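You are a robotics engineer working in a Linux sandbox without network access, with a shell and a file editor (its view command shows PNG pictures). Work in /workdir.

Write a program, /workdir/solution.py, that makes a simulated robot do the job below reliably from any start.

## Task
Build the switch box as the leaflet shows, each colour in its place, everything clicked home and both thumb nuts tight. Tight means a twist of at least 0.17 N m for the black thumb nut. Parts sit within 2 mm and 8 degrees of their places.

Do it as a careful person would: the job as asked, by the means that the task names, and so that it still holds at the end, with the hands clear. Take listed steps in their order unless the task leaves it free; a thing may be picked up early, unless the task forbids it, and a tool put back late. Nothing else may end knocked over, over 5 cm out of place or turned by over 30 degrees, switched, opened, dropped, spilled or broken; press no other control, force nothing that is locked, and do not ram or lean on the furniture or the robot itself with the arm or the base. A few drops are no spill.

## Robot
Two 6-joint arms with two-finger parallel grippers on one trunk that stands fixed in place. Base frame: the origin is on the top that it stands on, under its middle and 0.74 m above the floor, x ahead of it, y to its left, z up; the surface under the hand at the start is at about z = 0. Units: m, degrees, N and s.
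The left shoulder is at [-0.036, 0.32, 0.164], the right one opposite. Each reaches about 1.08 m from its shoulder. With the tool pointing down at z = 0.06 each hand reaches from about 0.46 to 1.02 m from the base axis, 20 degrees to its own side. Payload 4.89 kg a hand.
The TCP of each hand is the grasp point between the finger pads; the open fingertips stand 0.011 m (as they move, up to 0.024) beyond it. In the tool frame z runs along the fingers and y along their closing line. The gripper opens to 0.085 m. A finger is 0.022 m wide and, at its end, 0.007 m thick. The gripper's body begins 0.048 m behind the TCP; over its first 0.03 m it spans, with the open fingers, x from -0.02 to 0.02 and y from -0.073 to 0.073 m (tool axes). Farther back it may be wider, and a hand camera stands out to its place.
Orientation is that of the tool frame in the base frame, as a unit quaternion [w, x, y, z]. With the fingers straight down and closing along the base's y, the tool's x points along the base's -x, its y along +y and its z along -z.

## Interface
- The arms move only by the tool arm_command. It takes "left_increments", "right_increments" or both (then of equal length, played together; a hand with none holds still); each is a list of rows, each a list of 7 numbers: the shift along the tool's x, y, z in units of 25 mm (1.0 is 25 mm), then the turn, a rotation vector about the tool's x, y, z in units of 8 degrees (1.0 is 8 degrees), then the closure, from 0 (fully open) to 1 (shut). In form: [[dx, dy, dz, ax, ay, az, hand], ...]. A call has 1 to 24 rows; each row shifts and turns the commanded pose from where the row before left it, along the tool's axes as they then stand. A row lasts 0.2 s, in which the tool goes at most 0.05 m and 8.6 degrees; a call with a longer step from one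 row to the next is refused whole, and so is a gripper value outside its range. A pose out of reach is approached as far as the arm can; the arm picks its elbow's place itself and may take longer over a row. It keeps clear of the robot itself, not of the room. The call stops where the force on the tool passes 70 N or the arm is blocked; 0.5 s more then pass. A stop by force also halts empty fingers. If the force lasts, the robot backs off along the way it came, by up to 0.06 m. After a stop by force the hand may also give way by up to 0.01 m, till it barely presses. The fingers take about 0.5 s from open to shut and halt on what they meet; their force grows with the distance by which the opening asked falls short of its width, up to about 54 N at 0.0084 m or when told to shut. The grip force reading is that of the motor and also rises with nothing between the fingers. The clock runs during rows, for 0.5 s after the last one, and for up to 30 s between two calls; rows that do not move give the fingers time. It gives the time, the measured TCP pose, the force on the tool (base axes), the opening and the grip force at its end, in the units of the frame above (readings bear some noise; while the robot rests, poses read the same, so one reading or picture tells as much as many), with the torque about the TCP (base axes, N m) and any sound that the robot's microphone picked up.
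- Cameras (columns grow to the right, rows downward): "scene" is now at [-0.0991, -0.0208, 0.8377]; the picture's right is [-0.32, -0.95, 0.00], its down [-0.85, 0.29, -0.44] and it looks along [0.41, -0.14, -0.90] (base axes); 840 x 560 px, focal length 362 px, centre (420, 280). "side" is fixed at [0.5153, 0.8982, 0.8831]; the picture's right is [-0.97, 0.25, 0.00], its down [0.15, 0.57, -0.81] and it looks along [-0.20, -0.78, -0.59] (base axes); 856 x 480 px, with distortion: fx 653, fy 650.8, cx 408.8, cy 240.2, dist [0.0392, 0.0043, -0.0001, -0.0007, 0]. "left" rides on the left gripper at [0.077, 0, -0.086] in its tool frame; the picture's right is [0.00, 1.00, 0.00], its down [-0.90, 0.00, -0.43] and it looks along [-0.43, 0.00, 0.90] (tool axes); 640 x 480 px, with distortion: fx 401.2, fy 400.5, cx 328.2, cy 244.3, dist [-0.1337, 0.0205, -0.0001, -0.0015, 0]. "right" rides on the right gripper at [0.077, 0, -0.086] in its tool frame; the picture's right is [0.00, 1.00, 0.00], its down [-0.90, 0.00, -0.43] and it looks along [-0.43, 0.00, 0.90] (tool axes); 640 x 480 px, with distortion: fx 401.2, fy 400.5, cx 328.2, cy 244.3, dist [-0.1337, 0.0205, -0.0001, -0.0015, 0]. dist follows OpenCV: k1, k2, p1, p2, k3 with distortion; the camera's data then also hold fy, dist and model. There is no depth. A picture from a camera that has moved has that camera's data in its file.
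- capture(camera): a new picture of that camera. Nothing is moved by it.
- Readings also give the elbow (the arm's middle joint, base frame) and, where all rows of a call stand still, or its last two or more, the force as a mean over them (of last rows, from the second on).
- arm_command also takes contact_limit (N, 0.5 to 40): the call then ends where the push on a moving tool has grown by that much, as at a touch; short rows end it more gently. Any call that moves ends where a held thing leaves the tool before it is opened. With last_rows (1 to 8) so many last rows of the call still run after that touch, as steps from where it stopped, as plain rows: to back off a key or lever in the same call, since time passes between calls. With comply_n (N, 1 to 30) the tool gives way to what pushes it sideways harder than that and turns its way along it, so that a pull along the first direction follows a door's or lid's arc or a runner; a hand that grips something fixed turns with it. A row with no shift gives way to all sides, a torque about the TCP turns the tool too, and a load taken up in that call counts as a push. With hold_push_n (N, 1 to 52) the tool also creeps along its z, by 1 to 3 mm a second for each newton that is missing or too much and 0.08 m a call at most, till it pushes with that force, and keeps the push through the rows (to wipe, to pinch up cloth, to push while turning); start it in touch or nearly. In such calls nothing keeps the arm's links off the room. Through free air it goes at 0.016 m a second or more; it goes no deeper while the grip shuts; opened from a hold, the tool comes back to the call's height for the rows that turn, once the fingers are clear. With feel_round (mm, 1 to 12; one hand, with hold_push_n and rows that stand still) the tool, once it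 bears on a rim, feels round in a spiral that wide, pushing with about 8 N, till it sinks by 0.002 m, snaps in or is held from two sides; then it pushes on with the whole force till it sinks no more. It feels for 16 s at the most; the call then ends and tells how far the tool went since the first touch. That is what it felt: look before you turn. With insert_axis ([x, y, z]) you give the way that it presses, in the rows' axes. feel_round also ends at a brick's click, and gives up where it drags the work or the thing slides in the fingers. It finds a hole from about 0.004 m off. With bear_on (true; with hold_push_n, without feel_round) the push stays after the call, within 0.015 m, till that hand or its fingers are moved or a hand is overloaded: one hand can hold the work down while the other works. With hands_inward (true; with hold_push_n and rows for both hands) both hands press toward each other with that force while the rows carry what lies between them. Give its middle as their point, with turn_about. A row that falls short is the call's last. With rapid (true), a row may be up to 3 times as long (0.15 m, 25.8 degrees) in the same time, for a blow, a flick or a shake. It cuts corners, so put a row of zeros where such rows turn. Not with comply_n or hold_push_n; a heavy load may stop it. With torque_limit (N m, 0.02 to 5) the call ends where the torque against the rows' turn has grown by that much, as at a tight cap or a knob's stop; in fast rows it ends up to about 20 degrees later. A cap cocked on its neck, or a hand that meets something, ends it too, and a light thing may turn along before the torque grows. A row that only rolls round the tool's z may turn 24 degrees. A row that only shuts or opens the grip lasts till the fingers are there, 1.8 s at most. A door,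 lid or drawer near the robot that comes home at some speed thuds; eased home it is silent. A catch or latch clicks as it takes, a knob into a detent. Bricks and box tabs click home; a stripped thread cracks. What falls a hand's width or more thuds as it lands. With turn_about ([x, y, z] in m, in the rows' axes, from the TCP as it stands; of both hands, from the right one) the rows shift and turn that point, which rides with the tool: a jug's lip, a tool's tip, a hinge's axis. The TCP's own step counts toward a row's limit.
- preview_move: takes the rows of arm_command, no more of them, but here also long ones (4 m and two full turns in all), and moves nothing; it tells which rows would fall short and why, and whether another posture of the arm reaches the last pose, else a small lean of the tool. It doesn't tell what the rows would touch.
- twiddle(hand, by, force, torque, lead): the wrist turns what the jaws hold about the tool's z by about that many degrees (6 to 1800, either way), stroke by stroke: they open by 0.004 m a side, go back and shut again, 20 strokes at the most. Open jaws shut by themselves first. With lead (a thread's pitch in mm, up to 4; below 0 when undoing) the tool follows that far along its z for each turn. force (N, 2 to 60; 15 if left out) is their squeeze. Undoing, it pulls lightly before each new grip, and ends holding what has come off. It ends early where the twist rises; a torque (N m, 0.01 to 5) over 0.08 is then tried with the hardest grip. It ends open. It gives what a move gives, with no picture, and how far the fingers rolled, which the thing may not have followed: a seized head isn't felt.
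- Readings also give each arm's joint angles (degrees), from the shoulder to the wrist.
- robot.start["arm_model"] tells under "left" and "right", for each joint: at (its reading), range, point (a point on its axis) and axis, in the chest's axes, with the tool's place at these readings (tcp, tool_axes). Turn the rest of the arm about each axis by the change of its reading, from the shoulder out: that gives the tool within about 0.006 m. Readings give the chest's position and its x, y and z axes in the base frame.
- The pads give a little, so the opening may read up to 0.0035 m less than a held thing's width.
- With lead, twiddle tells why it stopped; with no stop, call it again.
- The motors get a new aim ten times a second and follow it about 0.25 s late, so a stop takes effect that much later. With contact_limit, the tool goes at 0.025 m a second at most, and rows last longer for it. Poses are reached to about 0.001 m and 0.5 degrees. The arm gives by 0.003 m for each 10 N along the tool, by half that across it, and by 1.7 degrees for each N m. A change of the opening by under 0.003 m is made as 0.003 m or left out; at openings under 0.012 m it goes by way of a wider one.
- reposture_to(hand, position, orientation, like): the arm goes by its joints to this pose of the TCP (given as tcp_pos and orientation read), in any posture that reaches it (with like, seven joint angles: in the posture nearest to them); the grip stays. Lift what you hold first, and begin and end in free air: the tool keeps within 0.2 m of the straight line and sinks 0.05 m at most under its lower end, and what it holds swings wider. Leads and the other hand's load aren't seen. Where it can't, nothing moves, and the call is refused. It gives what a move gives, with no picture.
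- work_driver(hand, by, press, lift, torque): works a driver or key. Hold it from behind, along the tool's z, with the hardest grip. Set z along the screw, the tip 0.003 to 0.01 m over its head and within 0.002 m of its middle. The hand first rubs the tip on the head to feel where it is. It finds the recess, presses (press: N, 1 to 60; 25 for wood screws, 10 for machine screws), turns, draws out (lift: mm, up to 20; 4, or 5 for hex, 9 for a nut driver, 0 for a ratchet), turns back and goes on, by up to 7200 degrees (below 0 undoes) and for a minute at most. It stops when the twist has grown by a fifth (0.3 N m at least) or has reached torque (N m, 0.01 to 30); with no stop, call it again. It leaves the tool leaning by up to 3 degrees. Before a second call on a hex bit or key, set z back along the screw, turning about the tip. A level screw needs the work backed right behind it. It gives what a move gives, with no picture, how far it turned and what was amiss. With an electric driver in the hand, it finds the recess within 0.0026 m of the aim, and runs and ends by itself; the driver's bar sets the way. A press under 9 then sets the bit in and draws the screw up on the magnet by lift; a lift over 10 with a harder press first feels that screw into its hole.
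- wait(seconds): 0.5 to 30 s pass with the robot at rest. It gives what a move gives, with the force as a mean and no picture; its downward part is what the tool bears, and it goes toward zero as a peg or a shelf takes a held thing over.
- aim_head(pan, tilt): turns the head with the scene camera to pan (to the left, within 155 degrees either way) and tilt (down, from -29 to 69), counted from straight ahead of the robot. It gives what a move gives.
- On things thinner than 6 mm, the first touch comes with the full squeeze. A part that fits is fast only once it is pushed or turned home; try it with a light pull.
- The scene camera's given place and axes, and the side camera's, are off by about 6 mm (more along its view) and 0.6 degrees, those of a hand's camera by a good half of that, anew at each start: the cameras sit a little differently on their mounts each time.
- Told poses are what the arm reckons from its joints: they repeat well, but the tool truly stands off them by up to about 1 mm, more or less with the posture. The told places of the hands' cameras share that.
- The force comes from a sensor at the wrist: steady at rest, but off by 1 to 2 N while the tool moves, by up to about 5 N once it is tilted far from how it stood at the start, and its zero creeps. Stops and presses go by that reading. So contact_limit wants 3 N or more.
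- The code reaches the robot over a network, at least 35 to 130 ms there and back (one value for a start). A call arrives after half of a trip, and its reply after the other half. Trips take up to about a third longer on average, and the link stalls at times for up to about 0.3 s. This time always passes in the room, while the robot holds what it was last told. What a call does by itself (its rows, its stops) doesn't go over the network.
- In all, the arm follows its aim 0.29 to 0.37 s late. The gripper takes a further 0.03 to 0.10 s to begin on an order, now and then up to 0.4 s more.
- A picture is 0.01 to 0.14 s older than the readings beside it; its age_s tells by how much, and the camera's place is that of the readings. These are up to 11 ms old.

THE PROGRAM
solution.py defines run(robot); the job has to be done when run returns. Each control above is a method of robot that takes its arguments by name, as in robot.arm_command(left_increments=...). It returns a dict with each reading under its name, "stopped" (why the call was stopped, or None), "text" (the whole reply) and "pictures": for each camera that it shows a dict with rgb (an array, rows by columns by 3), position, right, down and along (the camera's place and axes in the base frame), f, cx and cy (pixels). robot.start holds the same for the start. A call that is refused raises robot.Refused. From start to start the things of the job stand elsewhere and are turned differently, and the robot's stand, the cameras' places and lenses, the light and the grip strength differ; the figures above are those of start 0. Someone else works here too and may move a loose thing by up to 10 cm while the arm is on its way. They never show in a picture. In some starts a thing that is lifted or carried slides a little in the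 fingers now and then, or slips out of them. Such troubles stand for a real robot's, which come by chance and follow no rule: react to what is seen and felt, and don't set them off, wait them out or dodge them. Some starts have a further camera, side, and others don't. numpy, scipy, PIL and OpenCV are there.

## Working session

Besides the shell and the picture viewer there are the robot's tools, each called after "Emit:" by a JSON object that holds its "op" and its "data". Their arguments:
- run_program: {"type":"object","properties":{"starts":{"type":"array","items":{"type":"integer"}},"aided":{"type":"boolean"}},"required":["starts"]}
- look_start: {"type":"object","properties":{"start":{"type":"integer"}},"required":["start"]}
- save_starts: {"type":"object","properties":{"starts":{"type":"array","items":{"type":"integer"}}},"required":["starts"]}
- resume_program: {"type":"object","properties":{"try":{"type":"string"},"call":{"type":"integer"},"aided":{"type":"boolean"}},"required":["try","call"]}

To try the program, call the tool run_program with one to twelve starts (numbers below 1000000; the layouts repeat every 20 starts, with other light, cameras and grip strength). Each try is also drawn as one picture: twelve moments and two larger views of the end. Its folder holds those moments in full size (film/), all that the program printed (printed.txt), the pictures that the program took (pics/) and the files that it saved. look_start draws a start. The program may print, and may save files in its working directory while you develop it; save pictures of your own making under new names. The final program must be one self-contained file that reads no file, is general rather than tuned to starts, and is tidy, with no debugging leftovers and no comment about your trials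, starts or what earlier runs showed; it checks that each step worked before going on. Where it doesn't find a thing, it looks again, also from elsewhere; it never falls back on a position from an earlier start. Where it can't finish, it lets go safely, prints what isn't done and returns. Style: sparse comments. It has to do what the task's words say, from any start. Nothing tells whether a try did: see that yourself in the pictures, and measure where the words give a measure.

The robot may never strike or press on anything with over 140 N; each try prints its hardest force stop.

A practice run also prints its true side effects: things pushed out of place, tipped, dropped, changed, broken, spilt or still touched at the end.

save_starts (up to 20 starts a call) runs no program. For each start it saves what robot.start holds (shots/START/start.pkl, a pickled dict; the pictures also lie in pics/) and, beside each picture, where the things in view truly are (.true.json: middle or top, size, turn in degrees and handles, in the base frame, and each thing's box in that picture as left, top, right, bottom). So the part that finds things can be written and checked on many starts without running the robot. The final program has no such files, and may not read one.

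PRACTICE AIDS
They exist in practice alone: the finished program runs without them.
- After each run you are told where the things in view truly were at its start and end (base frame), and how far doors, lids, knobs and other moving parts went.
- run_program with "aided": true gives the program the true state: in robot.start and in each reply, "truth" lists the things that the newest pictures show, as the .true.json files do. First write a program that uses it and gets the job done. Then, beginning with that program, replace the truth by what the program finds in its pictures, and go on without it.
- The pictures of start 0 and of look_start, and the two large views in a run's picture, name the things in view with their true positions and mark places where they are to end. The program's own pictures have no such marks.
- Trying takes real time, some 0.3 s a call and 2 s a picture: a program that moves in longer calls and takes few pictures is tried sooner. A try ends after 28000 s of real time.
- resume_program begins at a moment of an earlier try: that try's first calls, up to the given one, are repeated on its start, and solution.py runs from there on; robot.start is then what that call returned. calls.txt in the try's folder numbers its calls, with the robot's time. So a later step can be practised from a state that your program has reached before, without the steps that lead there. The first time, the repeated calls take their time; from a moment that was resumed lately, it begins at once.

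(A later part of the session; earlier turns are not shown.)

```bash
cd /workdir && diff -r src tmp/src045 && echo same; sed -n 1,420p solution.py
```

```text
same
import collections
import functools
import itertools

import cv2
import numpy as np
from scipy import fft, ndimage
from scipy.spatial import ConvexHull
from scipy.spatial.transform import Rotation

X, Y, Z = np.eye(3)
MM = 0.001
DOWN = np.diag([-1.0, 1.0, -1.0])
BATCH = 400  # boxes tested at once, which bounds the memory needed


class Trouble(Exception):
    """A step did not work; it may be tried again."""


# ---------------------------------------------------------------- geometry

def unit(v):
    v = np.asarray(v, float)
    return v / np.maximum(np.linalg.norm(v, axis=-1, keepdims=True), 1e-12)


def norm(v):
    return np.linalg.norm(v, axis=-1)


def cross(a, b):
    a, b = np.asarray(a, float), np.asarray(b, float)
    return a[..., [1, 2, 0]] * b[..., [2, 0, 1]] - a[..., [2, 0, 1]] * b[..., [1, 2, 0]]


def dot(a, b):
    return (a * b).sum(-1)


def expm(v):
    return cv2.Rodrigues(np.asarray(v, float))[0]


def logm(R):
    return Rotation.from_matrix(R).as_rotvec()


def turn(axis, deg):
    return expm(unit(axis) * np.radians(deg))


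def angle(Ra, Rb):
    return np.degrees(np.arccos(np.clip(((Ra * Rb).sum((-1, -2)) - 1) / 2, -1, 1)))


def frame(R=np.eye(3), p=(0, 0, 0)):
    T = np.zeros((*np.broadcast_shapes(np.shape(R)[:-2], np.shape(p)[:-1]), 4, 4))
    T[..., :3, :3], T[..., :3, 3], T[..., 3, 3] = R, p, 1
    return T


def inv(T):
    return np.linalg.inv(T)


def apply(T, points):
    return np.asarray(points, float) @ T[:3, :3].T + T[:3, 3]


def moved(T, shift):
    return frame(T[..., :3, :3], T[..., :3, 3] + shift)


def backed(T, by):
    return moved(T, -by * T[..., :3, 2])


def axes(y, z):
    z = unit(z)
    x = unit(cross(y, z))
    return np.stack([x, cross(z, x), z + 0 * x], -1)


def slant(a, b):
    return np.degrees(np.arccos(np.clip(dot(a, b), -1, 1)))


def heading(T):
    return np.degrees(np.arctan2(T[1, 0], T[0, 0]))


def flat(x, y, yaw, z=0.0):
    return frame(turn(Z, yaw), (x, y, z))


class Boxes:
    """Oriented boxes: centres, axes (as columns) and half sizes."""

    def __init__(self, c=(), R=(), h=()):
        self.c = np.reshape(c, (-1, 3))
        self.R = np.reshape(R, (-1, 3, 3))
        self.h = np.reshape(h, (-1, 3))

    @staticmethod
    def spans(rows):
        """From rows of x0, x1, y0, y1, z0, z1 in millimetres."""
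        r = np.reshape(rows, (-1, 3, 2)) * MM
        return Boxes(r.mean(2), np.tile(np.eye(3), (len(r), 1, 1)), abs(r[..., 1] - r[..., 0]) / 2)

    def __add__(self, other):
        return Boxes(np.r_[self.c, other.c], np.r_[self.R, other.R], np.r_[self.h, other.h])

    def __getitem__(self, which):
        return Boxes(self.c[which], self.R[which], self.h[which])

    def __len__(self):
        return len(self.c)

    def at(self, T):
        """Copies at one or more poses, pose by pose."""
        T = np.reshape(T, (-1, 4, 4))
        c = np.einsum('tij,bj->tbi', T[:, :3, :3], self.c) + T[:, None, :3, 3]
        return Boxes(c, T[:, None, :3, :3] @ self.R, np.tile(self.h, (len(T), 1)))

    def grown(self, by):
        return Boxes(self.c, self.R, self.h + by)

    def widened(self, by):
        return self.grown(by * (abs(self.R[:, 2]) < 0.9))

    def reach(self):
        return np.einsum('bij,bj->bi', abs(self.R), self.h)

    def corners(self):
        signs = np.array(list(itertools.product((-1, 1), repeat=3)))
        return self.c[:, None] + np.einsum('bij,bkj->bki', self.R, signs * self.h[:, None])

    def distance(self, points):
        """From each point to the nearest box."""
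        if not len(self):
            return np.ones(np.shape(points)[:-1])
        local = np.einsum('...bi,bij->...bj', np.asarray(points)[..., None, :] - self.c, self.R)
        over = abs(local) - self.h
        return (norm(np.maximum(over, 0)) + np.minimum(over.max(-1), 0)).min(-1)

    def hide(self, eye, points):
        """Which of the points lie behind a box, seen from the eye."""
        rays = np.reshape(points, (-1, 3)) - eye
        out = np.zeros(len(rays), bool)
        if len(rays):
            way, away = unit(rays.mean(0)), self.c - eye
            cone = np.arccos(np.clip((unit(rays) @ way).min(), -1, 1)) + np.arcsin(np.minimum(norm(self.h) / norm(away), 1))
            for k in np.flatnonzero((unit(away) @ way > np.cos(np.minimum(cone, 3))) | (norm(self.h) > norm(away))):
                slope = self.R[k].T @ rays.T + 1e-12
                middle, half = (away[k] @ self.R[k])[:, None] / slope, self.h[k][:, None] / abs(slope)
                enter = (middle - half).max(0)
                out |= (enter < (middle + half).min(0)) & (enter < 1) & (enter > 0)
        return out.reshape(np.shape(points)[:-1])

    def gaps(self, other, cap=0.03):
        """For each box a lower bound of its distance to the others; below zero where they overlap."""
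        if len(self) > BATCH:
            return np.concatenate([self[k:k + BATCH].gaps(other, cap) for k in range(0, len(self), BATCH)])
        out = np.full(len(self), cap)
        if not len(other) or not len(self):
            return out
        reach = self.reach() + cap
        other = other[((other.c + other.reach() > (self.c - reach).min(0)) & (other.c - other.reach() < (self.c + reach).max(0))).all(1)]
        near = abs(self.c[:, None] - other.c) < reach[:, None] + other.reach()
        i, j = np.nonzero(near.all(-1))
        A, B = self.R[i].transpose(0, 2, 1), other.R[j].transpose(0, 2, 1)
        mixed = cross(A[:, :, None], B[:, None]).reshape(-1, 9, 3)
        ways = np.concatenate([A, B, unit(mixed)], 1)
        gap = (abs(ways @ (self.c[i] - other.c[j])[..., None]) - abs(ways @ self.R[i]) @ self.h[i][..., None]
               - abs(ways @ other.R[j]) @ other.h[j][..., None])[..., 0]
        gap[:, 6:][norm(mixed) < 1e-3] = -1
        np.minimum.at(out, i, gap.max(1))
        return out

    def room(self, poses, others, cap=0.03):
        """The smallest gap to the others at each of the poses."""
        return self.at(poses).gaps(others, cap).reshape(-1, len(self)).min(1)


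# ---------------------------------------------------------------- arm and hand models

class Linkage:
    """Closed-form kinematics of one arm, in the posture family that it starts in."""

    def __init__(self, model, chest):
        joints = [0, 1, 3, 4, 5, 6]
        point = np.array(model['point'])[joints] + chest
        across = np.array(model['axis'])[1]
        self.limits = np.array(model['range'])[joints]
        self.base = point[0]
        self.side = np.sign(self.base[1])
        self.upper, self.fore = norm(cross(point[2:4] - point[1:3], across))
        self.offset = dot(point[4] - point[0], across)
        self.link = abs(dot(point[5] - point[4], np.array(model['axis'])[5]))
        self.tool = norm(np.array(model['tcp']) + chest - point[4] - self.link * self.side * np.array(model['axis'])[5])

    def chain(self, q):
        """Tool pose, the joints' places and the axis across the arm's plane."""
        a = np.radians(q)
        u = np.stack([np.cos(a[..., 0]), -self.side * np.sin(a[..., 0]), 0 * a[..., 0]], -1)
        n = cross(Z, u)

        def way(lean):
            return np.sin(lean)[..., None] * u + np.cos(lean)[..., None] * Z

        elbow = self.base + self.upper * way(a[..., 1])
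        wrist = elbow + self.fore * way(a[..., 1] + a[..., 2])
        e = way(a[..., 1] + a[..., 2] - a[..., 3] + np.pi / 2)
        centre = wrist + self.offset * n + self.link * e
        z = np.sin(a[..., 4:5]) * cross(n, e) - self.side * np.cos(a[..., 4:5]) * n
        x = -np.cos(a[..., 5:]) * e + self.side * np.sin(a[..., 5:]) * cross(z, e)
        return frame(np.stack([x, cross(z, x), z], -1), centre + self.tool * z), elbow, wrist, centre, n

    def forward(self, q):
        return self.chain(q)[0]

    def inverse(self, T, spare=2.0):
        """Joint angles for one or more poses; NaN where out of reach."""
        x, z = T[..., :3, 0], T[..., :3, 2]
        centre = T[..., :3, 3] - self.tool * z - self.base
        with np.errstate(invalid='ignore'):
            yaw = np.arctan2(centre[..., 1], centre[..., 0]) - np.arcsin(self.offset / norm(centre[..., :2]))
            u = np.stack([np.cos(yaw), np.sin(yaw), 0 * yaw], -1)
            n = cross(Z, u)
            e = unit(cross(z, n))
            wrist = centre - self.link * e
            out, up = dot(wrist, u), wrist[..., 2]
            bend = np.arccos((out ** 2 + up ** 2 - self.upper ** 2 - self.fore ** 2) / (2 * self.upper * self.fore))
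            lean = np.arctan2(out, up) - np.arctan2(self.fore * np.sin(bend), self.upper + self.fore * np.cos(bend))
            pitch = (lean + bend + np.pi / 2 - np.arctan2(dot(e, u), e[..., 2]) + 1.3) % (2 * np.pi) - 1.3
            roll = np.arctan2(self.side * dot(x, cross(z, e)), -dot(x, e))
            q = np.degrees(np.stack([-self.side * yaw, lean, bend, pitch, np.arccos(-self.side * dot(z, n)), roll], -1))
            good = ((q > self.limits[:, 0] + spare) & (q < self.limits[:, 1] - spare)).all(-1)
            good &= (q[..., 2] > 12) & (q[..., 2] < 157) & (abs(q[..., 4] - 90) < 72) & (dot(centre, u) > 0.04)
        return np.where(good[..., None], q, np.nan)

    def balls(self, q):
        """Spheres that cover the links; also their radii and the link of each."""
        T, elbow, wrist, centre, n = self.chain(q)
        side = n * np.sign(self.offset)
        base = self.base + 0 * n
        corner = wrist + abs(self.offset) * side
        links = [(base * [1, 1, 0] + 0.02 * Z, base * [1, 1, 0] + 0.05 * Z, 0.091, 2),
                 (base * [1, 1, 0] + 0.07 * Z, base + 0.02 * Z, 0.073, 4),
                 (base + 0.04 * side, base + 0.15 * side, 0.068, 4),
                 (base + 0.138 * side, elbow + 0.138 * side, 0.056, 12),
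                 (elbow, elbow + 0.15 * side, 0.077, 5),
                 (elbow + 0.007 * side, wrist + 0.007 * side, 0.047, 12),
                 (wrist - 0.01 * side, corner, 0.047, 5),
                 (corner, centre, 0.047, 4),
                 (centre - 0.015 * T[..., :3, 2], centre + 0.1 * T[..., :3, 2], 0.044, 5)]
        places = [a[..., None, :] + np.linspace(0, 1, k)[:, None] * (b - a)[..., None, :] for a, b, _, k in links]
        counts = [link[3] for link in links]
        return np.concatenate(places, -2), np.repeat([link[2] for link in links], counts), np.repeat(range(9), counts)


def tip(width):
    """How far the fingertips stand beyond the TCP."""
    return np.sqrt(0.05715 ** 2 - (width / 2 - 0.0057) ** 2) - 0.0326


def strut(a, b, wide, thick):
    a, b = np.array([0, *a]) * MM, np.array([0, *b]) * MM
    return Boxes((a + b) / 2, axes(cross(b - a, X), b - a), (wide * MM, thick * MM, norm(b - a) / 2))


@functools.lru_cache(256)
def gripper(width):
    """The hand in the tool frame; the first four boxes are the fingertips."""
    h, t, s = width / 2 / MM, tip(width) / MM, width / 0.085
    out = Boxes.spans([[-11, 11, k * h, k * (h + 7), t - 38, t] for k in (-1, 1)]
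                      + [[-8.5, 8.5, k * (h + 7), k * (h + 13.5), t - 44, t - 6] for k in (-1, 1)]
                      + [[-13.5, 13.5, k * (h + 1), k * (h + 26 + 5 * s), t - 60, t - 45] for k in (-1, 1)])
    for k in (-1, 1):
        out += strut((k * (h + 23 + 6 * s), t - 50), (k * (62 + 5 * s), -73 - 25 * s), 14, 7.5)
        out += strut((k * (h + 7), t - 52), (k * 13, -88), 19.5, 6)
    return out + Boxes.spans([[-20, 20, -30, 30, -62, -48], [-30, 30, -44, 44, -105, -62], [-38, 38, -38, 38, -150, -95],
                              [-56, -35, -18, 18, -127, -83], [36, 99, -19, 19, -122, -82]])


MOUNT = frame(turn(Y, -25.5) @ turn(Z, 90), (0.0769, 0, -0.0858))
TABLE = Boxes.spans([-100, 800, -1500, 1500, -100, 0])
BLANKET = TABLE.grown(0.025)
MAST = (Boxes.spans([[-50, 50, -30, 30, 0, 45], [-30, 30, -50, 50, 0, 45], [-40, 40, -40, 40, 0, 75],
                     [-135, 70, -33, 33, 68, 104], [-200, -50, -70, 70, 760, 900]])
        + Boxes((-0.085, 0, 0.45), turn(Y, -11.5), (0.028, 0.025, 0.37)))


# ---------------------------------------------------------------- shapes of the things (millimetres)

def block(x0, x1, y0, y1, z0, z1):
    return np.array(list(itertools.product((x0, x1), (y0, y1), (z0, z1))), float)


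def slab(long, wide, z0, z1, x=0.0, y=0.0):
    return block(x - long / 2, x + long / 2, y - wide / 2, y + wide / 2, z0, z1)


def lathe(profile, x=0.0, y=0.0, sides=16):
    """From pairs of diameter and height."""
    a = (np.arange(sides) + 0.5) * 2 * np.pi / sides
    r = (1 + 1 / np.cos(np.pi / sides)) / 4
    return np.array([(x + d * r * np.cos(t), y + d * r * np.sin(t), z) for d, z in profile for t in a])


class Shape:
    """Convex solids, each with its material. Marks take up no room; stains have no clear edge either."""

    def __init__(self, solids, marks=(), stains=()):
        planes, edges, sides, self.spans, self.materials = [], [], [], [], []
        for k, (material, points) in enumerate([*solids, *marks, *stains]):
            hull = ConvexHull(points * MM)
            _, pick, face = np.unique(hull.equations.round(6) + 0.0, axis=0, return_index=True, return_inverse=True)
            for i, j in itertools.product(range(len(face)), range(3)):
                if face[i] < face[hull.neighbors[i, j]] and k < len(solids) + len(marks):
                    edges.append(hull.points[np.delete(hull.simplices[i], j)])
                    sides.append(len(planes) + face[[i, hull.neighbors[i, j]]])
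            self.spans.append(slice(len(planes), len(planes) + len(pick)))
            self.materials += [material] * len(pick)
            planes += list(hull.equations[pick])
        self.normals, self.offsets = np.array(planes)[:, :3], -np.array(planes)[:, 3]
        self.edges, self.sides, self.materials = np.array(edges), np.array(sides), np.array(self.materials + [''])
        self.points = np.concatenate([points for _, points in solids]) * MM
        self.boxes = Boxes.spans([np.c_[points.min(0), points.max(0)] for _, points in solids])
        self.middle = (self.points.min(0) + self.points.max(0)) / 2
        self.size = np.ptp(self.points, axis=0)
        self.radius = norm(self.points - self.middle).max()

    def cast(self, eyes, rays):
        """The face that each ray meets first, or -1."""
        room = (self.offsets[:, None] - self.normals @ np.reshape(eyes, (-1, 3)).T).astype(np.float32)
        slope = self.normals.astype(np.float32) @ rays.T.astype(np.float32)
        slope[slope == 0] = 1e-9
        far = room / slope
        enter, leave = np.where(slope < 0, far, 0), np.where(slope > 0, far, 9)
        depth, face = np.full(len(rays), 9.0), np.full(len(rays), -1)
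        for span in self.spans:
            first = enter[span].max(0)
            hit = np.flatnonzero((first < leave[span].min(0)) & (first < depth))
            depth[hit], face[hit] = first[hit], span.start + enter[span][:, hit].argmax(0)
        return face


PLATE, SOCKET, DECK, STUD, FOAM = 4.3, 14.0, 56.0, 71.5, 13.0
FUSE_X = {'blue': -10, 'red': 14, 'yellow': 38, 'brown': 62}
RATINGS = {'blue fuse': '15', 'red fuse': '10', 'yellow fuse': '20', 'brown fuse': '7.5'}
PANEL_X = {'red': -4, 'green': 20, 'yellow': 44, 'blue': 68}
PITCH = 24 * MM

CHASSIS = Shape([('steel', slab(250.2, 59.4, 0, PLATE)), ('dark', slab(28, 22, PLATE, SOCKET, -52)),
                 ('brown', block(-38, 68.2, 14, 19, PLATE, PLATE + 1.5))]
                + [('dark', slab(12, 26, PLATE, SOCKET, x)) for x in FUSE_X.values()]
                + [('stud', lathe([(4.8, PLATE), (4.8, STUD)], x, sides=10)) for x in (-97, 97)])
COVER = Shape([('grey', slab(220, 56, 0, DECK))],
              [('hole', slab(45.5, 26.4, DECK, DECK + 0.02, -52))]
              + [('hole', slab(12.8, 18.8, DECK, DECK + 0.02, x, -9)) for x in PANEL_X.values()]
              + [('hole', lathe([(10, DECK), (10, DECK + 0.02)], x, 17)) for x in PANEL_X.values()]
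              + [('hole', lathe([(6, DECK), (6, DECK + 0.02)], x, sides=10)) for x in (-97, 97)])
TRAY = Shape([('steel', slab(208.7, 137, 0, FOAM - 1)), ('dark', slab(203.3, 131.6, 1, FOAM))])
LEAFLET = Shape([('grey', np.r_[block(0, 2, -210, 210, 0, 0), block(148, 150, -210, 210, 257, 257)])])
RELAY = Shape([('dark', slab(22.4, 15, 0, 24.7)), ('brass', slab(6.1, 0.8, -7.3, 0, 6.05))]
              + [('brass', slab(0.8, 5, -7.3, 0, -7.05, y)) for y in (-4.2, 4.2)])
RELAY.materials[RELAY.normals[:, 2].argmax()] = 'label'
NUT = Shape([('dark', lathe([(24.7, 5.8), (24.7, 14.9), (22.6, 16)], sides=24)), ('brass', lathe([(13, 0), (13, 5.8)]))],
            [('black', lathe([(5.6, -0.02), (5.6, 16.02)], sides=10))])
METER = Shape([('dark', slab(47.7, 28.9, 0, 3.5)), ('dark', slab(45, 26, -17.3, 0))], stains=[('wine', slab(40, 21, 3.5, 3.52))])


def fuse(colour):
    return Shape([(colour, slab(4, 18.2, 0, 10.2)), (colour, slab(4.9, 18.8, 10.2, 12.2))]
                 + [('steel', np.r_[slab(0.7, 5.1, -5.4, 0, 0, y), slab(0.3, 3.4, -6.4, 0, 0, y)]) for y in (-4.65, 4.65)])


def rocker(colour):
    key = np.array([(x, y, z) for x in (-4.9, 4.9) for y, z in ((-6.9, 2), (7.4, 2), (-7.3, 4.7), (6.6, 7.3))])
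    return Shape([('dark', slab(12.3, 18.4, -14, 0)), ('dark', slab(15, 20.9, 0, 2)), (colour, key)]
                 + [('steel', slab(4.7, 0.8, -20, -14, 0, y)) for y in (-3.5, 3.5)])


def lamp(colour):
    return Shape([('dark', lathe([(8, -17.1), (9.6, -15.6), (9.6, 0)])), ('stud', lathe([(12.6, 0), (12.6, 2.1)])),
                  (colour, lathe([(10.7, 2.1), (10.7, 8.2), (8.9, 10.6), (4, 11.5)]))])


def pads(width):
    h, t = width / 2 / MM + 0.05, tip(width) / MM
    rim = [(k * (6 + 5.1 * np.cos(a)), t - 5.1 + 5.1 * np.sin(a)) for k in (-1, 1) for a in np.linspace(0, np.pi / 2, 6)]
    return Shape([(material, np.array([(x, k * (h + y), z) for x, z in rim + [(-11.1, t - 37.6), (11.1, t - 37.6)] for y in depths]))
                  for k in (-1, 1) for material, depths in (('dark', (0, 1.55)), ('grey', (1.55, 6.5)))])


# ---------------------------------------------------------------- pictures

def camera_pose(picture):
    u, _, v = np.linalg.svd(np.array([picture['right'], picture['down'], picture['along']], float).T)
    return frame(u @ v, picture['position'])


class View:
    """A picture with its lens, its place and the boxes that block its sight."""

    def __init__(self, picture, T=None):
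        self.rgb = np.ascontiguousarray(picture['rgb'][..., :3])
        self.T = camera_pose(picture) if T is None else T
        self.focal = np.array([picture['f'], picture.get('fy', picture['f'])], float)
        self.centre = np.array([picture['cx'], picture['cy']], float)
        self.dist = np.array(picture.get('dist', [0] * 5), float)
        self.size = np.array(self.rgb.shape[1::-1])
        self.screens, self.trust = Boxes(), None
        self.mat = mat_colour([self])

    @property
    def eye(self):
        return self.T[:3, 3]
```

```bash
cd /workdir && sed -n 420,860p solution.py
```

```text
        return self.T[:3, 3]

    def light(self):
        return cv2.GaussianBlur((self.rgb.astype(np.float32) / 255) ** 2.2, (0, 0), 0.6)

    def colour(self):
        """Scaled so that the mat has its usual colour."""
        return cv2.GaussianBlur(self.rgb.astype(np.float32), (0, 0), 0.7) * (np.array([0.545, 1, 0.83]) / self.mat).astype(np.float32)

    def project(self, points):
        q = (np.asarray(points, float) - self.eye) @ self.T[:3, :3]
        depth = np.maximum(q[..., 2], 1e-3)
        x, y = q[..., 0] / depth, q[..., 1] / depth
        r = np.minimum(x * x + y * y, 2.0)
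        k1, k2, p1, p2, k3 = self.dist
        gain = 1 + r * (k1 + r * (k2 + r * k3))
        bent = np.stack([x * gain + 2 * p1 * x * y + p2 * (r + 2 * x * x), y * gain + p1 * (r + 2 * y * y) + 2 * p2 * x * y], -1)
        return bent * self.focal + self.centre

    def shows(self, points, screens=None, border=3):
        pixels = self.project(points)
        inside = ((pixels > border) & (pixels < self.size - 1 - border)).all(-1)
        return inside & ~(self.screens if screens is None else screens).hide(self.eye, points)

    def sample(self, image, pixels, how=cv2.INTER_LINEAR):
        return cv2.remap(image, np.clip(pixels, -9, 9999).astype(np.float32), None, how, borderMode=cv2.BORDER_REPLICATE)


def mat_colour(views):
    rgb = np.concatenate([view.rgb[::8, ::8].reshape(-1, 3) for view in views]).astype(float)
    green = (rgb[:, 1] > 1.25 * rgb[:, 0]) & (rgb[:, 1] > 1.03 * rgb[:, 2]) & (rgb[:, 1] > 40)
    return np.median(rgb[green], 0) if green.sum() > 100 else np.array([60.0, 112, 93])


def outline(view, shape, T, screens):
    """Points on the edges that the view shows, with their normals in the picture and their worth."""
    eye = apply(inv(T), view.eye)
    front = (shape.normals @ eye > shape.offsets)[shape.sides]
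    sharp = dot(*shape.normals[shape.sides.T]) < 0.7
    keep = (front.sum(1) == 1) | (front.all(1) & sharp)
    ends, sides = shape.edges[keep], shape.sides[keep]
    pixels = view.project(apply(T, ends))
    length = np.minimum(norm(pixels[:, 1] - pixels[:, 0]), 900)
    counts = np.ceil(length / max(2.0, length.sum() / 900)).astype(int) * (length > 0.4)
    edge = np.repeat(np.arange(len(ends)), counts)
    share = (np.arange(len(edge)) - (np.cumsum(counts) - counts)[edge] + 0.5) / counts[edge]
    along = (ends[:, 1] - ends[:, 0])[edge]
    points = ends[edge, 0] + share[:, None] * along
    rays = points - eye
    across = unit(cross(along, rays)) * norm(rays)[:, None] / view.focal[0]
    faces = shape.cast(eye, np.concatenate([rays + k * across for k in (-0.03, 0.03, -2, 2)])).reshape(4, -1)
    own = (faces[:2, :, None] == sides[edge]).any((0, 2))
    other = shape.materials[faces[0]] != shape.materials[faces[1]]
    crease = dot(*shape.normals[faces[:2]]) < 0.7
    roomy = (shape.materials[faces[:2]] == shape.materials[faces[2:]]).all(0)
    worth = own * np.where(other, np.where(roomy, 1, 0.4), 0.3 * crease * (faces[:2] == faces[2:]).all(0))
    worth *= np.minimum((length / np.maximum(counts, 1))[edge] / 2, 1)
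    keep = (worth > 0) & view.shows(apply(T, points), screens, 6)
    points, across = points[keep], across[keep]
    normals = unit(view.project(apply(T, points + across)) - view.project(apply(T, points)))
    tangents = unit(view.project(apply(T, points + 0.01 * along[keep])) - view.project(apply(T, points)))
    return points, unit(normals - dot(normals, tangents)[:, None] * tangents), worth[keep]


def steps(view, pixels, normals, reach):
    """Steps in colour along each normal, in half pixels: how far off they lie and how clear they are."""
    offsets = np.arange(-2 * reach - 2, 2 * reach + 3) / 2
    lines = pixels[:, None] + offsets[:, None] * normals[:, None]
    colour = sum(view.sample(view.light, lines + k * normals[:, None, ::-1] * [1, -1], cv2.INTER_CUBIC) for k in (-0.8, 0.8)) / 2
    rise = norm(colour[:, 2:] - colour[:, :-2])
    contrast = (rise / (norm(colour[:, 2:] + colour[:, :-2]) / 2 + 0.25 * view.light[::16, ::16].mean()))[:, 1:-1]
    a, b, c = rise[:, :-2], rise[:, 1:-1], rise[:, 2:]
    places = offsets[2:-2] + 0.25 * np.clip((a - c) / np.minimum(a - 2 * b + c, -1e-9), -1, 1)
    trust = 1 if view.trust is None else view.sample(view.trust, lines[:, 2:-2])
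    return places, trust * contrast ** 2 / (contrast ** 2 + 0.08 ** 2) * ((b >= a) & (b > c))


def linearise(sights, T, shifts, reach):
    """For each edge point: its pixels per move of T and per shift or swelling of a picture, its worth and the steps near it."""
    parts = []
    for k, (view, shape, parent, screens) in enumerate(sights):
        points, normals, worth = outline(view, shape, parent @ T, screens)
        if len(points):
            pixels = view.project(apply(parent @ T, points))
            slope = np.stack([dot(view.project(apply(parent @ moved(T, 1e-5 * e), points)) - pixels, normals) for e in (X, Y, Z)], 1) / 1e-5
            arms = (points - sights[0][1].middle) @ T[:3, :3].T
            out = (pixels - pixels.mean(0)) / (norm(pixels.std(0)) + 1)
            J = np.c_[slope, cross(arms, slope), np.kron(np.eye(len(sights))[k], np.c_[normals, dot(out, normals)])]
            parts.append((J, worth, *steps(view, pixels + shifts[3 * k:3 * k + 2] + shifts[3 * k + 2] * out, normals, reach)))
    return [np.concatenate(column) for column in zip(*parts)]


def nudged(T, middle, step):
    R = expm(step[3:]) @ T[:3, :3]
    return frame(R, apply(T, middle) + step[:3] - R @ middle)


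def best_jump(J, worth, clear, spread):
    """Try random moves for the one that meets the most steps."""
    random = np.random.default_rng(0)
    some = random.choice(len(J), 300, p=worth / worth.sum())
    J, clear, middle = J[some], clear[some], clear.shape[1] // 2
    moves = random.normal(size=(2500, 6)) * 1.3
    for blur, jitter in ((5, 0.25), (3.5, 0.12), (2.5, 0.06), (2, 0)):
        table = cv2.GaussianBlur(clear, (0, 1), blur) * blur * 2.5
        cells = np.clip(np.rint(2 * (moves * spread) @ J.T).astype(int) + middle, 0, 2 * middle)
        merit = np.minimum(table, 1)[np.arange(len(J)), cells].mean(1) - 0.004 * (moves ** 2).sum(1)
        best = moves[np.argsort(-merit)[:40]]
        moves = np.r_[best, np.repeat(best, 20, 0) + random.normal(size=(800, 6)) * jitter]
    return best[0] * spread


def fit(sights, T, spread, wide=0, slack=0.01, reaches=(2.5, 2, 1.5, 1, 1)):
    """Draw a pose onto the edges in pictures; returns it with the share of edges met.

    A sight is a view, a shape, the frame that T counts from and the boxes that hide the shape. Spread tells how
    far T may be off along (mm) and about (degrees) that frame's axes. Wide is a first search and slack the error
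    of each picture, both in pixels.
    """
    start, middle, share = T, sights[0][1].middle, 0.0
    shifts = np.zeros(3 * len(sights))
    slack = np.minimum((shifts[::3] + slack)[:, None], (9, 9, 0.25))
    spread = np.r_[np.array(spread, float) * np.repeat([MM, np.pi / 180], 3), slack.ravel()]
    if wide and (found := linearise(sights, T, shifts, wide)):
        T = nudged(T, middle, best_jump(found[0][:, :6], found[1], found[3], spread[:6]))
    for reach in reaches:
        if not (found := linearise(sights, T, shifts, int(2 * reach) + 1)):
            return start, 0.0
        J, worth, places, clear = found
        off = np.r_[apply(T, middle) - apply(start, middle), logm(T[:3, :3] @ start[:3, :3].T), shifts]
        step = np.zeros(len(off))
        for _ in range(4):
            left = places - (J @ step)[:, None]
            pick = np.arange(len(J)), (clear * np.exp(-0.5 * (left / reach) ** 2)).argmax(1)
            weight = worth * clear[pick] / (1 + (left[pick] / (0.7 * reach)) ** 2) ** 2 / reach ** 2
            step = np.linalg.solve((J.T * weight) @ J + np.diag(spread ** -2), (J.T * weight) @ places[pick] - off / spread ** 2)
        T, shifts = nudged(T, middle, step[:6]), shifts + step[6:]
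        share = (worth * clear[pick] * np.exp(-0.5 * (left[pick] / 0.7) ** 2)).sum() / worth.sum()
    return T, share


# ---------------------------------------------------------------- finding things

# Each material is a path through (red against green, yellow against blue, log brightness) from plain to glaring.
TINTS = {
    'mat': [(-0.52, -0.06, -0.55), (-0.46, -0.05, 0.1)],
    'dark': [(-0.35, -0.06, -1.3), (0, 0, -1.4), (0, 0, -0.15)],
    'black': [(-0.1, 0, -2.2), (0, 0, -1.1)],
    'label': [(0, 0, -1.4), (0, 0, 0.6)],
    'hole': [(-0.45, -0.05, -0.5), (-0.35, -0.05, -1.4), (0, 0, -1.6), (0, 0, -0.6)],
    'steel': [(-0.1, 0, 0.0), (0, 0, 0.9)],
    'grey': [(-0.15, -0.02, -0.4), (0, 0, 0.1), (0, 0, 0.6)],
    'stud': [(-0.3, -0.03, -0.5), (0, 0, 0), (0, 0, 0.8)],
    'wine': [(-0.45, 0.03, -1.5), (0.1, 0.25, -1.2), (0.4, 0.18, -0.9), (0.2, 0.1, -0.3), (0.06, 0.03, 0.5)],
    'brass': [(0.1, 0.4, -0.6), (0.27, 0.53, 0), (0.2, 0.72, 0.2), (0.08, 0.25, 0.7)],
    'brown': [(0.3, 0.5, -0.7), (0.45, 0.6, -0.1), (0.15, 0.2, 0.45)],
    'red': [(0.8, 0.45, -0.8), (1.3, 0.7, -0.2), (0.35, 0.2, 0.35)],
    'yellow': [(0.05, 0.85, -0.5), (0.2, 1.08, 0.25), (0.08, 0.35, 0.65)],
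    'blue': [(-0.45, -0.75, -0.8), (-0.35, -0.97, -0.1), (-0.08, -0.28, 0.45)],
    'green': [(-0.8, 0.15, -0.8), (-0.92, 0.24, -0.3), (-0.3, 0.1, 0.3)],
}


def likeness(colours, material):
    """From 0 to 1, how well colours pass for a material."""
    r, g, b = np.moveaxis(colours, -1, 0)
    level = (r + g + b) / 3 + 0.1
    scale = np.array([0.1, 0.06 if material in ('mat', 'green') else 0.09, 0.25], np.float32)
    tint = np.stack([(r - g) / level, ((r + g) / 2 - b) / level, np.log(np.maximum(level, 0.05))], -1) / scale
    path = np.array(TINTS[material], np.float32) / scale
    gaps = []
    for a, c in zip(path, path[1:]):
        off = tint - a
        off -= np.clip(off @ (c - a) / dot(c - a, c - a), 0, 1)[..., None] * (c - a)
        gaps.append(np.einsum('...i,...i', off, off))
    return np.exp(-0.5 * np.min(gaps, 0))


def resemblance(sights, T):
    """How well the colours under a shape's faces suit their materials, from 0 to 1."""
    scores = {}
    for view, shape, parent, screens in sights:
        eye = apply(inv(parent @ T), view.eye)
        across = axes(X + 0.37 * Y, shape.middle - eye)[:, :2]
        points = shape.middle + (np.mgrid[-1:1:36j, -1:1:36j].reshape(2, -1).T * shape.radius) @ across.T
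        faces = shape.cast(eye, points - eye)
        points, faces = points[faces >= 0], faces[faces >= 0]
        rays = points - eye
        depth = (shape.offsets[faces] - shape.normals[faces] @ eye) / dot(shape.normals[faces], rays)
        points = apply(parent @ T, eye + depth[:, None] * rays)
        shown = view.shows(points, screens)
        for material in set(shape.materials[faces[shown]]):
            pixels = view.project(points[shown & (shape.materials[faces] == material)])
            scores.setdefault(material, []).extend(likeness(view.sample(view.colour, pixels[None])[0], material))
    weights = [len(values) ** 0.5 for values in scores.values()]
    return float(np.exp(np.average([np.log(np.mean(v) + 0.02) for v in scores.values()], weights=weights))) if scores else 0.0


def edge_field(image, faint):
    """Two channels that give the direction of edges and are near 1 in size wherever one is clear."""
    image = cv2.GaussianBlur(image, (0, 0), 0.6).reshape(*image.shape[:2], -1)
    gx, gy = np.gradient(image, axis=(0, 1))
    size = (gx * gx + gy * gy).sum(-1) + faint ** 2
    return [(gx * gx - gy * gy).sum(-1) / size, (2 * gx * gy).sum(-1) / size]


class Chart:
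    """A patch of the bench from straight above, put together from the steepest views."""

    def __init__(self, views, low, high, pitch, height):
        self.low, self.pitch = np.array(low, float), pitch
        self.size = [fft.next_fast_len(int(n), True) for n in (np.array(high) - low) / pitch]
        grid = self.low + pitch * np.moveaxis(np.indices(self.size), 0, -1)
        self.points = np.dstack([grid, height(grid) if callable(height) else np.full(self.size, height)])
        total, weight, trust, self.clear = 0, 1e-12, np.zeros(self.size), np.zeros(self.size, np.float32)
        for view in views:
            shown = view.shows(self.points[::3, ::3]).astype(np.float32)
            shown = cv2.resize(cv2.erode(shown, np.ones((3, 3))), None, fx=3, fy=3)[:self.size[0], :self.size[1]]
            if shown.any():
                pixels = view.project(self.points)
                colour = view.sample(view.colour, pixels)
                w = shown ** 4 * (unit(view.eye - self.points)[..., 2] ** 60 + 1e-7)
                total, weight = total + w[..., None] * colour, weight + w
                trust += w * (1 if view.trust is None else cv2.erode(view.sample(view.trust, pixels), np.ones((3, 3))))
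                self.clear = np.maximum(self.clear, shown * likeness(colour, 'mat'))
        self.colour = (total / weight[..., None] if np.ndim(weight) else np.zeros((*self.size, 3))).astype(np.float32)
        self.seen = np.broadcast_to(weight > 1e-9, self.size)
        self.edges = [fft.rfft2(np.float32(e * self.seen * trust / weight)) for e in edge_field(self.colour, 0.025 + 0.04 * self.colour.mean(-1))]
        self.spectrum = functools.cache(lambda material: fft.rfft2(likeness(self.colour, material) * self.seen))

    def correlate(self, spectra, layers):
        return fft.irfft2(sum(s * fft.rfft2(np.float32(layer), self.size).conj() for s, layer in zip(spectra, layers)), self.size)

    def match(self, shape, stance, yaws, count, where=True):
        """The best places for a shape in this stance: score, x, y and turn about the vertical."""
        n = int(shape.radius / self.pitch) + 3
        grid = np.moveaxis(np.mgrid[-3 * n - 1:3 * n + 2, -3 * n - 1:3 * n + 2], 0, -1).reshape(-1, 2) * self.pitch / 3
        faces = shape.cast(shape.middle + np.c_[grid, np.ones(len(grid))] @ stance, np.tile(-stance[2], (len(grid), 1)))
        names = shape.materials[faces].reshape(6 * n + 3, -1)
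        materials = [m for m in sorted(set(names.flat)) if m]
        weights = np.array([(names == m).sum() for m in materials]) ** 0.4
        best, turns = np.full(self.size, -99, np.float32), np.zeros(self.size)
        for yaw in yaws:
            spin = cv2.getRotationMatrix2D((3 * n + 1, 3 * n + 1), float(yaw), 1)
            masks = [cv2.resize(cv2.warpAffine(np.float32(names == m), spin, names.shape), (2 * n + 1,) * 2, interpolation=cv2.INTER_AREA)
                     for m in materials]
            field = edge_field(np.dstack(masks), 0.2)
            score = np.log(np.maximum(self.correlate(self.edges, field) / np.hypot(*field).sum(), 0.02))
            for m, mask, weight in zip(materials, masks, weights / weights.sum()):
                score += 1.5 * weight * np.log(abs(self.correlate([self.spectrum(m)], [mask / mask.sum()])) + 0.05)
            score = np.roll(score, (n, n), (0, 1))
            turns[score > best] = yaw
            best = np.maximum(best, score)
        peaks = np.argwhere((best == ndimage.maximum_filter(best, max(3, n // 2))) & self.seen & where)
        peaks = peaks[np.argsort(-best[tuple(peaks.T)])[:count]]
        return [(np.exp(best[i, j]), *self.points[i, j, :2], turns[i, j]) for i, j in peaks]


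class Thing:
    """Something to find: its shape, the ways it may lie, and where it is."""

    def __init__(self, name, shape, stances=(), seat=(0, 0, 0)):
        self.name, self.kind, self.shape, self.stances = name, name.split()[-1], shape, stances
        self.seat = frame(p=np.array(seat) * MM)
        self.round = self.kind in ('nut', 'lamp')
        self.T = self.grip = None
        self.entered = self.placed = False
        self.misses, self.pushed = [], 0

    @property
    def centre(self):
        return apply(self.T, self.shape.middle)

    @property
    def lowest(self):
        return apply(self.T, self.shape.points)[:, 2].min()

    def surface(self, eye):
        """Bring a pose that reaches under the bench top up along the line of sight."""
        ray = eye - self.centre
        self.T = moved(self.T, max(-self.lowest, 0) * ray / ray[2])

    def credit(self, T):
        """Less than 1 for a pose at which the fingers have already failed to find the thing."""
        return 0.75 ** min(sum(norm((T - miss)[:3, 3]) < 0.002 and slant(T[:3, 2], miss[:3, 2]) < 10 for miss in self.misses), 2)

    def resting(self, R, x, y, floor):
        T = frame(R, np.array([x, y, 0]) - R @ self.shape.middle)
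        return moved(T, (floor - apply(T, self.shape.points)[:, 2].min()) * Z)


LEVEL, LOOSE, FIXED = (2.5, 2.5, 0.5, 1, 1, 8), (2.5, 2.5, 3, 7, 7, 8), (6, 6, 1, 0.2, 0.2, 3)


def best_views(views, shape, T, count, clutter):
    """The views that show most of a thing, and most steeply."""
    corners = apply(T, shape.boxes.corners().reshape(-1, 3))
    rated = []
    for view in views:
        way = view.eye - corners.mean(0)
        rated.append(view.shows(corners).mean() ** 3 * unit(way)[2] ** 2 / norm(way))
    return [(views[k], shape, np.eye(4), views[k].screens + clutter) for k in np.argsort(rated)[::-1][:count] if rated[k] > 0.15 * max(rated)]


def refine(views, shape, T, spread, clutter=Boxes(), slack=0.8):
    """Fit a rough pose; returns its merit and the pose."""
    sights = best_views(views, shape, T, 3, clutter)
    if not sights:
        return 0.0, T
    wide = int(2 + 0.4 * spread[0] * 2.2 / norm(sights[0][0].eye - T[:3, 3]))
    T, share = fit(sights, T, spread, wide, slack, (2.5, 1.5, 1, 1))
    return share * resemblance(sights, T), T


def find_large(shape, views, height, yaws, low=(0, -0.7), high=(0.7, 0.7), z=0.0, pattern=None, riders=Boxes(), known=None):
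    """Merit and pose of a thing that stands level; its pattern lies at that height and its riders hide some of it."""
    chart, pattern = Chart(views, low, high, 0.004, height + z), pattern or shape
    poses = [flat(x, y, yaw + half, z) @ frame(p=along * X - pattern.middle * [1, 1, 0]) for _, x, y, yaw in chart.match(pattern, np.eye(3), yaws, 3)
             for half in ((0, 180) if len(yaws) > 30 else (0,)) for along in ((0, -PITCH, PITCH) if shape is COVER else (0,))]
    return max((refine(views, shape, T, FIXED, riders.at(T)) for T in [known, *poses] if T is not None), key=lambda f: f[0], default=(0.0, None))


def over(stand, points, margin=0.0):
    local = (np.asarray(points)[..., :2] - stand.T[:2, 3]) @ stand.T[:2, :2]
    return (abs(local) < stand.shape.size[:2] / 2 + margin).all(-1)


def top(stand):
    return stand.T[2, 3] + {'tray': FOAM, 'chassis': PLATE, 'cover': DECK}[stand.kind] * MM


def floor(stands, points, margin=0.0):
    return np.max([over(stand, points, margin) * top(stand) for stand in stands] + [np.zeros(np.shape(points)[:-1])], 0)


def guesses(thing, stands, R, x, y):
    """The ways a part may rest at this spot, each with how far it may be off."""
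    spot = np.array([x, y, 0])
    low = float(floor(stands, spot, -0.003))
    for height in {low, float(floor(stands, spot, 0.003))}:
        yield thing.resting(R, x, y, height), LEVEL
    for stand in stands:
        if over(stand, spot, -0.003):
            if stand.kind == 'chassis':
                yield from ((thing.resting(R, x, y, z * MM), LOOSE) for z in (PLATE + 1, SOCKET))
                yield from ((thing.resting(turn(stand.T[:3, :3] @ way, 27) @ R, x, y, PLATE * MM), LOOSE) for way in (X, -X, Y, -Y))
            elif R[2, 2] > 0.9 and thing.kind in ('fuse', 'rocker', 'relay'):
                yield thing.resting(R, x, y, top(stand) - 0.0065), (2.5, 2.5, 2, 3, 3, 8)
        elif over(stand, spot, thing.shape.radius) and top(stand) < low + 0.02:
            local = apply(inv(stand.T), spot) * [1, 1, 0]
            half = stand.shape.size * [0.5, 0.5, 0] - [0.003, 0.003, 0]
            away = stand.T[:3, :3] @ (local - np.clip(local, -half, half))
            yield from ((thing.resting(turn(cross(Z, away), lean) @ R, x, y, low), LOOSE) for lean in (15, 30))


def candidates(thing, views, chart, stands, where, count, least=0.0):
    """Fitted poses of a part with their merits: at the best spots of all and at the best one for each stance."""
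    spots = [(score * weight, weight, turn(Z, yaw) @ stance, x, y, rank) for stance, yaws, weight in thing.stances if weight >= least
             for rank, (score, x, y, yaw) in enumerate(chart.match(thing.shape, stance, yaws, count, where))]
    spots = [spot[:5] for k, spot in enumerate(sorted(spots, key=lambda spot: -spot[0])) if k < count or spot[5] == 0]
    found = []
    for yaw, some in ((0, None), (12, 2), (-12, 2)):
        for score, weight, R, x, y in spots[:some]:
            for T, spread in guesses(thing, stands, turn(Z, yaw) @ R, x, y) if score > 0.3 * spots[0][0] else ():
                merit, T = refine(views, thing.shape, T, spread)
                found.append((merit * weight * (0.93 if spread is LOOSE else 1), T))
        if any(merit > 0.5 for merit, _ in found):
            break
    return found


def print_grid(T, long, wide, high):
    """A grid of 176 by 80 points over the print on a part's top, from its half length, half width and height (mm)."""
    return apply(T, np.dstack([*np.meshgrid(np.linspace(-long, long, 176), np.linspace(wide, -wide, 80)), np.full((80, 176), high)]) * MM)


def reads_backward(views, kind, T):
    """Whether the print on a relay or a meter, as far as these pictures show it, runs against its pose."""
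    text = np.zeros((64, 160), np.float32)
    if kind == 'relay':
        grid = print_grid(T, 11, 5, 24.7)
        for letter, x in zip('12V30A', (4, 22, 52, 83, 102, 132)):
            cv2.putText(text, letter, (x, 42), cv2.FONT_HERSHEY_SIMPLEX, 1.0, 1.0, 3)
    elif kind == 'meter':
        grid = print_grid(T, 22, 10, 3.5)
        for x, y in itertools.product((27, 59, 107), (21, 42)):
            cv2.ellipse(text, (x, y), (11, 10), 0, 0, 360, 1.0, 5)
        cv2.polylines(text, [np.array([(135, 39), (144, 59), (153, 39)])], False, 3.0, 4)
    else:
        return False

    def strokes(image):
        return cv2.morphologyEx(cv2.GaussianBlur(image, (0, 0), 2), cv2.MORPH_TOPHAT, np.ones((17, 17)))

    def match(face):
        return cv2.matchTemplate(strokes(face), strokes(text)[4:-2, 8:-4], cv2.TM_CCOEFF_NORMED).max()

    faces = [view.sample(view.colour, view.project(grid)).sum(-1) for view in views
             if slant(unit(view.eye - T[:3, 3]), T[:3, 2]) < 65 and view.shows(grid[8:-8:9, 8:-8:9]).mean() > 0.9]
    return sum(match(face) - match(cv2.flip(face, -1)) for face in faces) < -0.1


def rating_backward(view, name, T):
    """Whether the number on a fuse clearly runs against its pose; it may show light on dark or dark on light."""
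    text, rating = np.zeros((64, 160), np.float32), RATINGS[name]
    cv2.putText(text, rating, (70 - 14 * len(rating), 51), cv2.FONT_HERSHEY_SIMPLEX, 1.9, 1.0, 7)
    if rating.startswith('1'):
        cv2.line(text, (52, 51), (74, 51), 1.0, 7)

    def strokes(image):
        return cv2.GaussianBlur(image, (0, 0), 2.5) - cv2.GaussianBlur(image, (0, 0), 16, sigmaY=2.5)

    face = view.sample(view.colour, view.project(print_grid(T @ frame(turn(Z, 90)), 5.5, 2.5, 12.2))).sum(-1)
    right, wrong = (abs(cv2.matchTemplate(strokes(image)[4:-4, 16:-16], strokes(text)[8:-8, 24:-24], cv2.TM_CCOEFF_NORMED)).max()
                    for image in (face, cv2.flip(face, -1)))
    return wrong > max(right + 0.15, 0.53)


def make_parts():
    """The small parts in the leaflet's order, with the ways they may lie and their seats."""
    full, half = range(0, 360, 15), range(0, 180, 15)
    up, down, deck = np.eye(3), turn(X, 180), PLATE + DECK
    flanks = [(turn(X, 88), full, 0.8), (turn(X, -88), full, 0.8)]
    fuses = [Thing(f'{c} fuse', fuse(c), [(turn(Y, -87), full, 1), (up, half, 0.9), (down, half, 0.85), flanks[0]], (x, 0, SOCKET))
             for c, x in FUSE_X.items()]
    relay = Thing('relay', RELAY, [(turn(X, 90), full, 1), (turn(X, -90), full, 0.97), (turn(Y, 90), full, 0.8),
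                                   (turn(Y, -90), full, 0.8), (down, full, 0.8), (up, half, 0.7)], (-52, 0, SOCKET))
    nuts = [Thing(f'{k} nut', NUT, [(up, [0], 1), (down, [0], 0.97), (turn(X, 90), full, 0.8)], (x, 0, deck))
            for k, x in (('first', -97), ('second', 97))]
    meter = Thing('meter', METER, [(up, range(0, 180, 10), 1), (down, half, 0.7), (turn(Y, 86), full, 0.7), *flanks], (-52, 0, deck))
    lying = [(turn(Y, -84), full, 1), (turn(Y, 84), full, 0.97), (up, full, 0.9), (turn(X, 169), full, 0.7), *flanks]
    rockers = [Thing(f'{c} rocker', rocker(c), lying, (x, -9, deck)) for c, x in PANEL_X.items()]
    lamps = [Thing(f'{c} lamp', lamp(c), [(turn(Y, -84), full, 1), (up, [0], 0.8)], (x, 17, deck)) for c, x in PANEL_X.items()]
    return [*fuses, relay, *nuts, meter, *rockers, *lamps]


# ---------------------------------------------------------------- moving

# How the arm gives under load: each joint in rad per N m, the tool in m per N.
```

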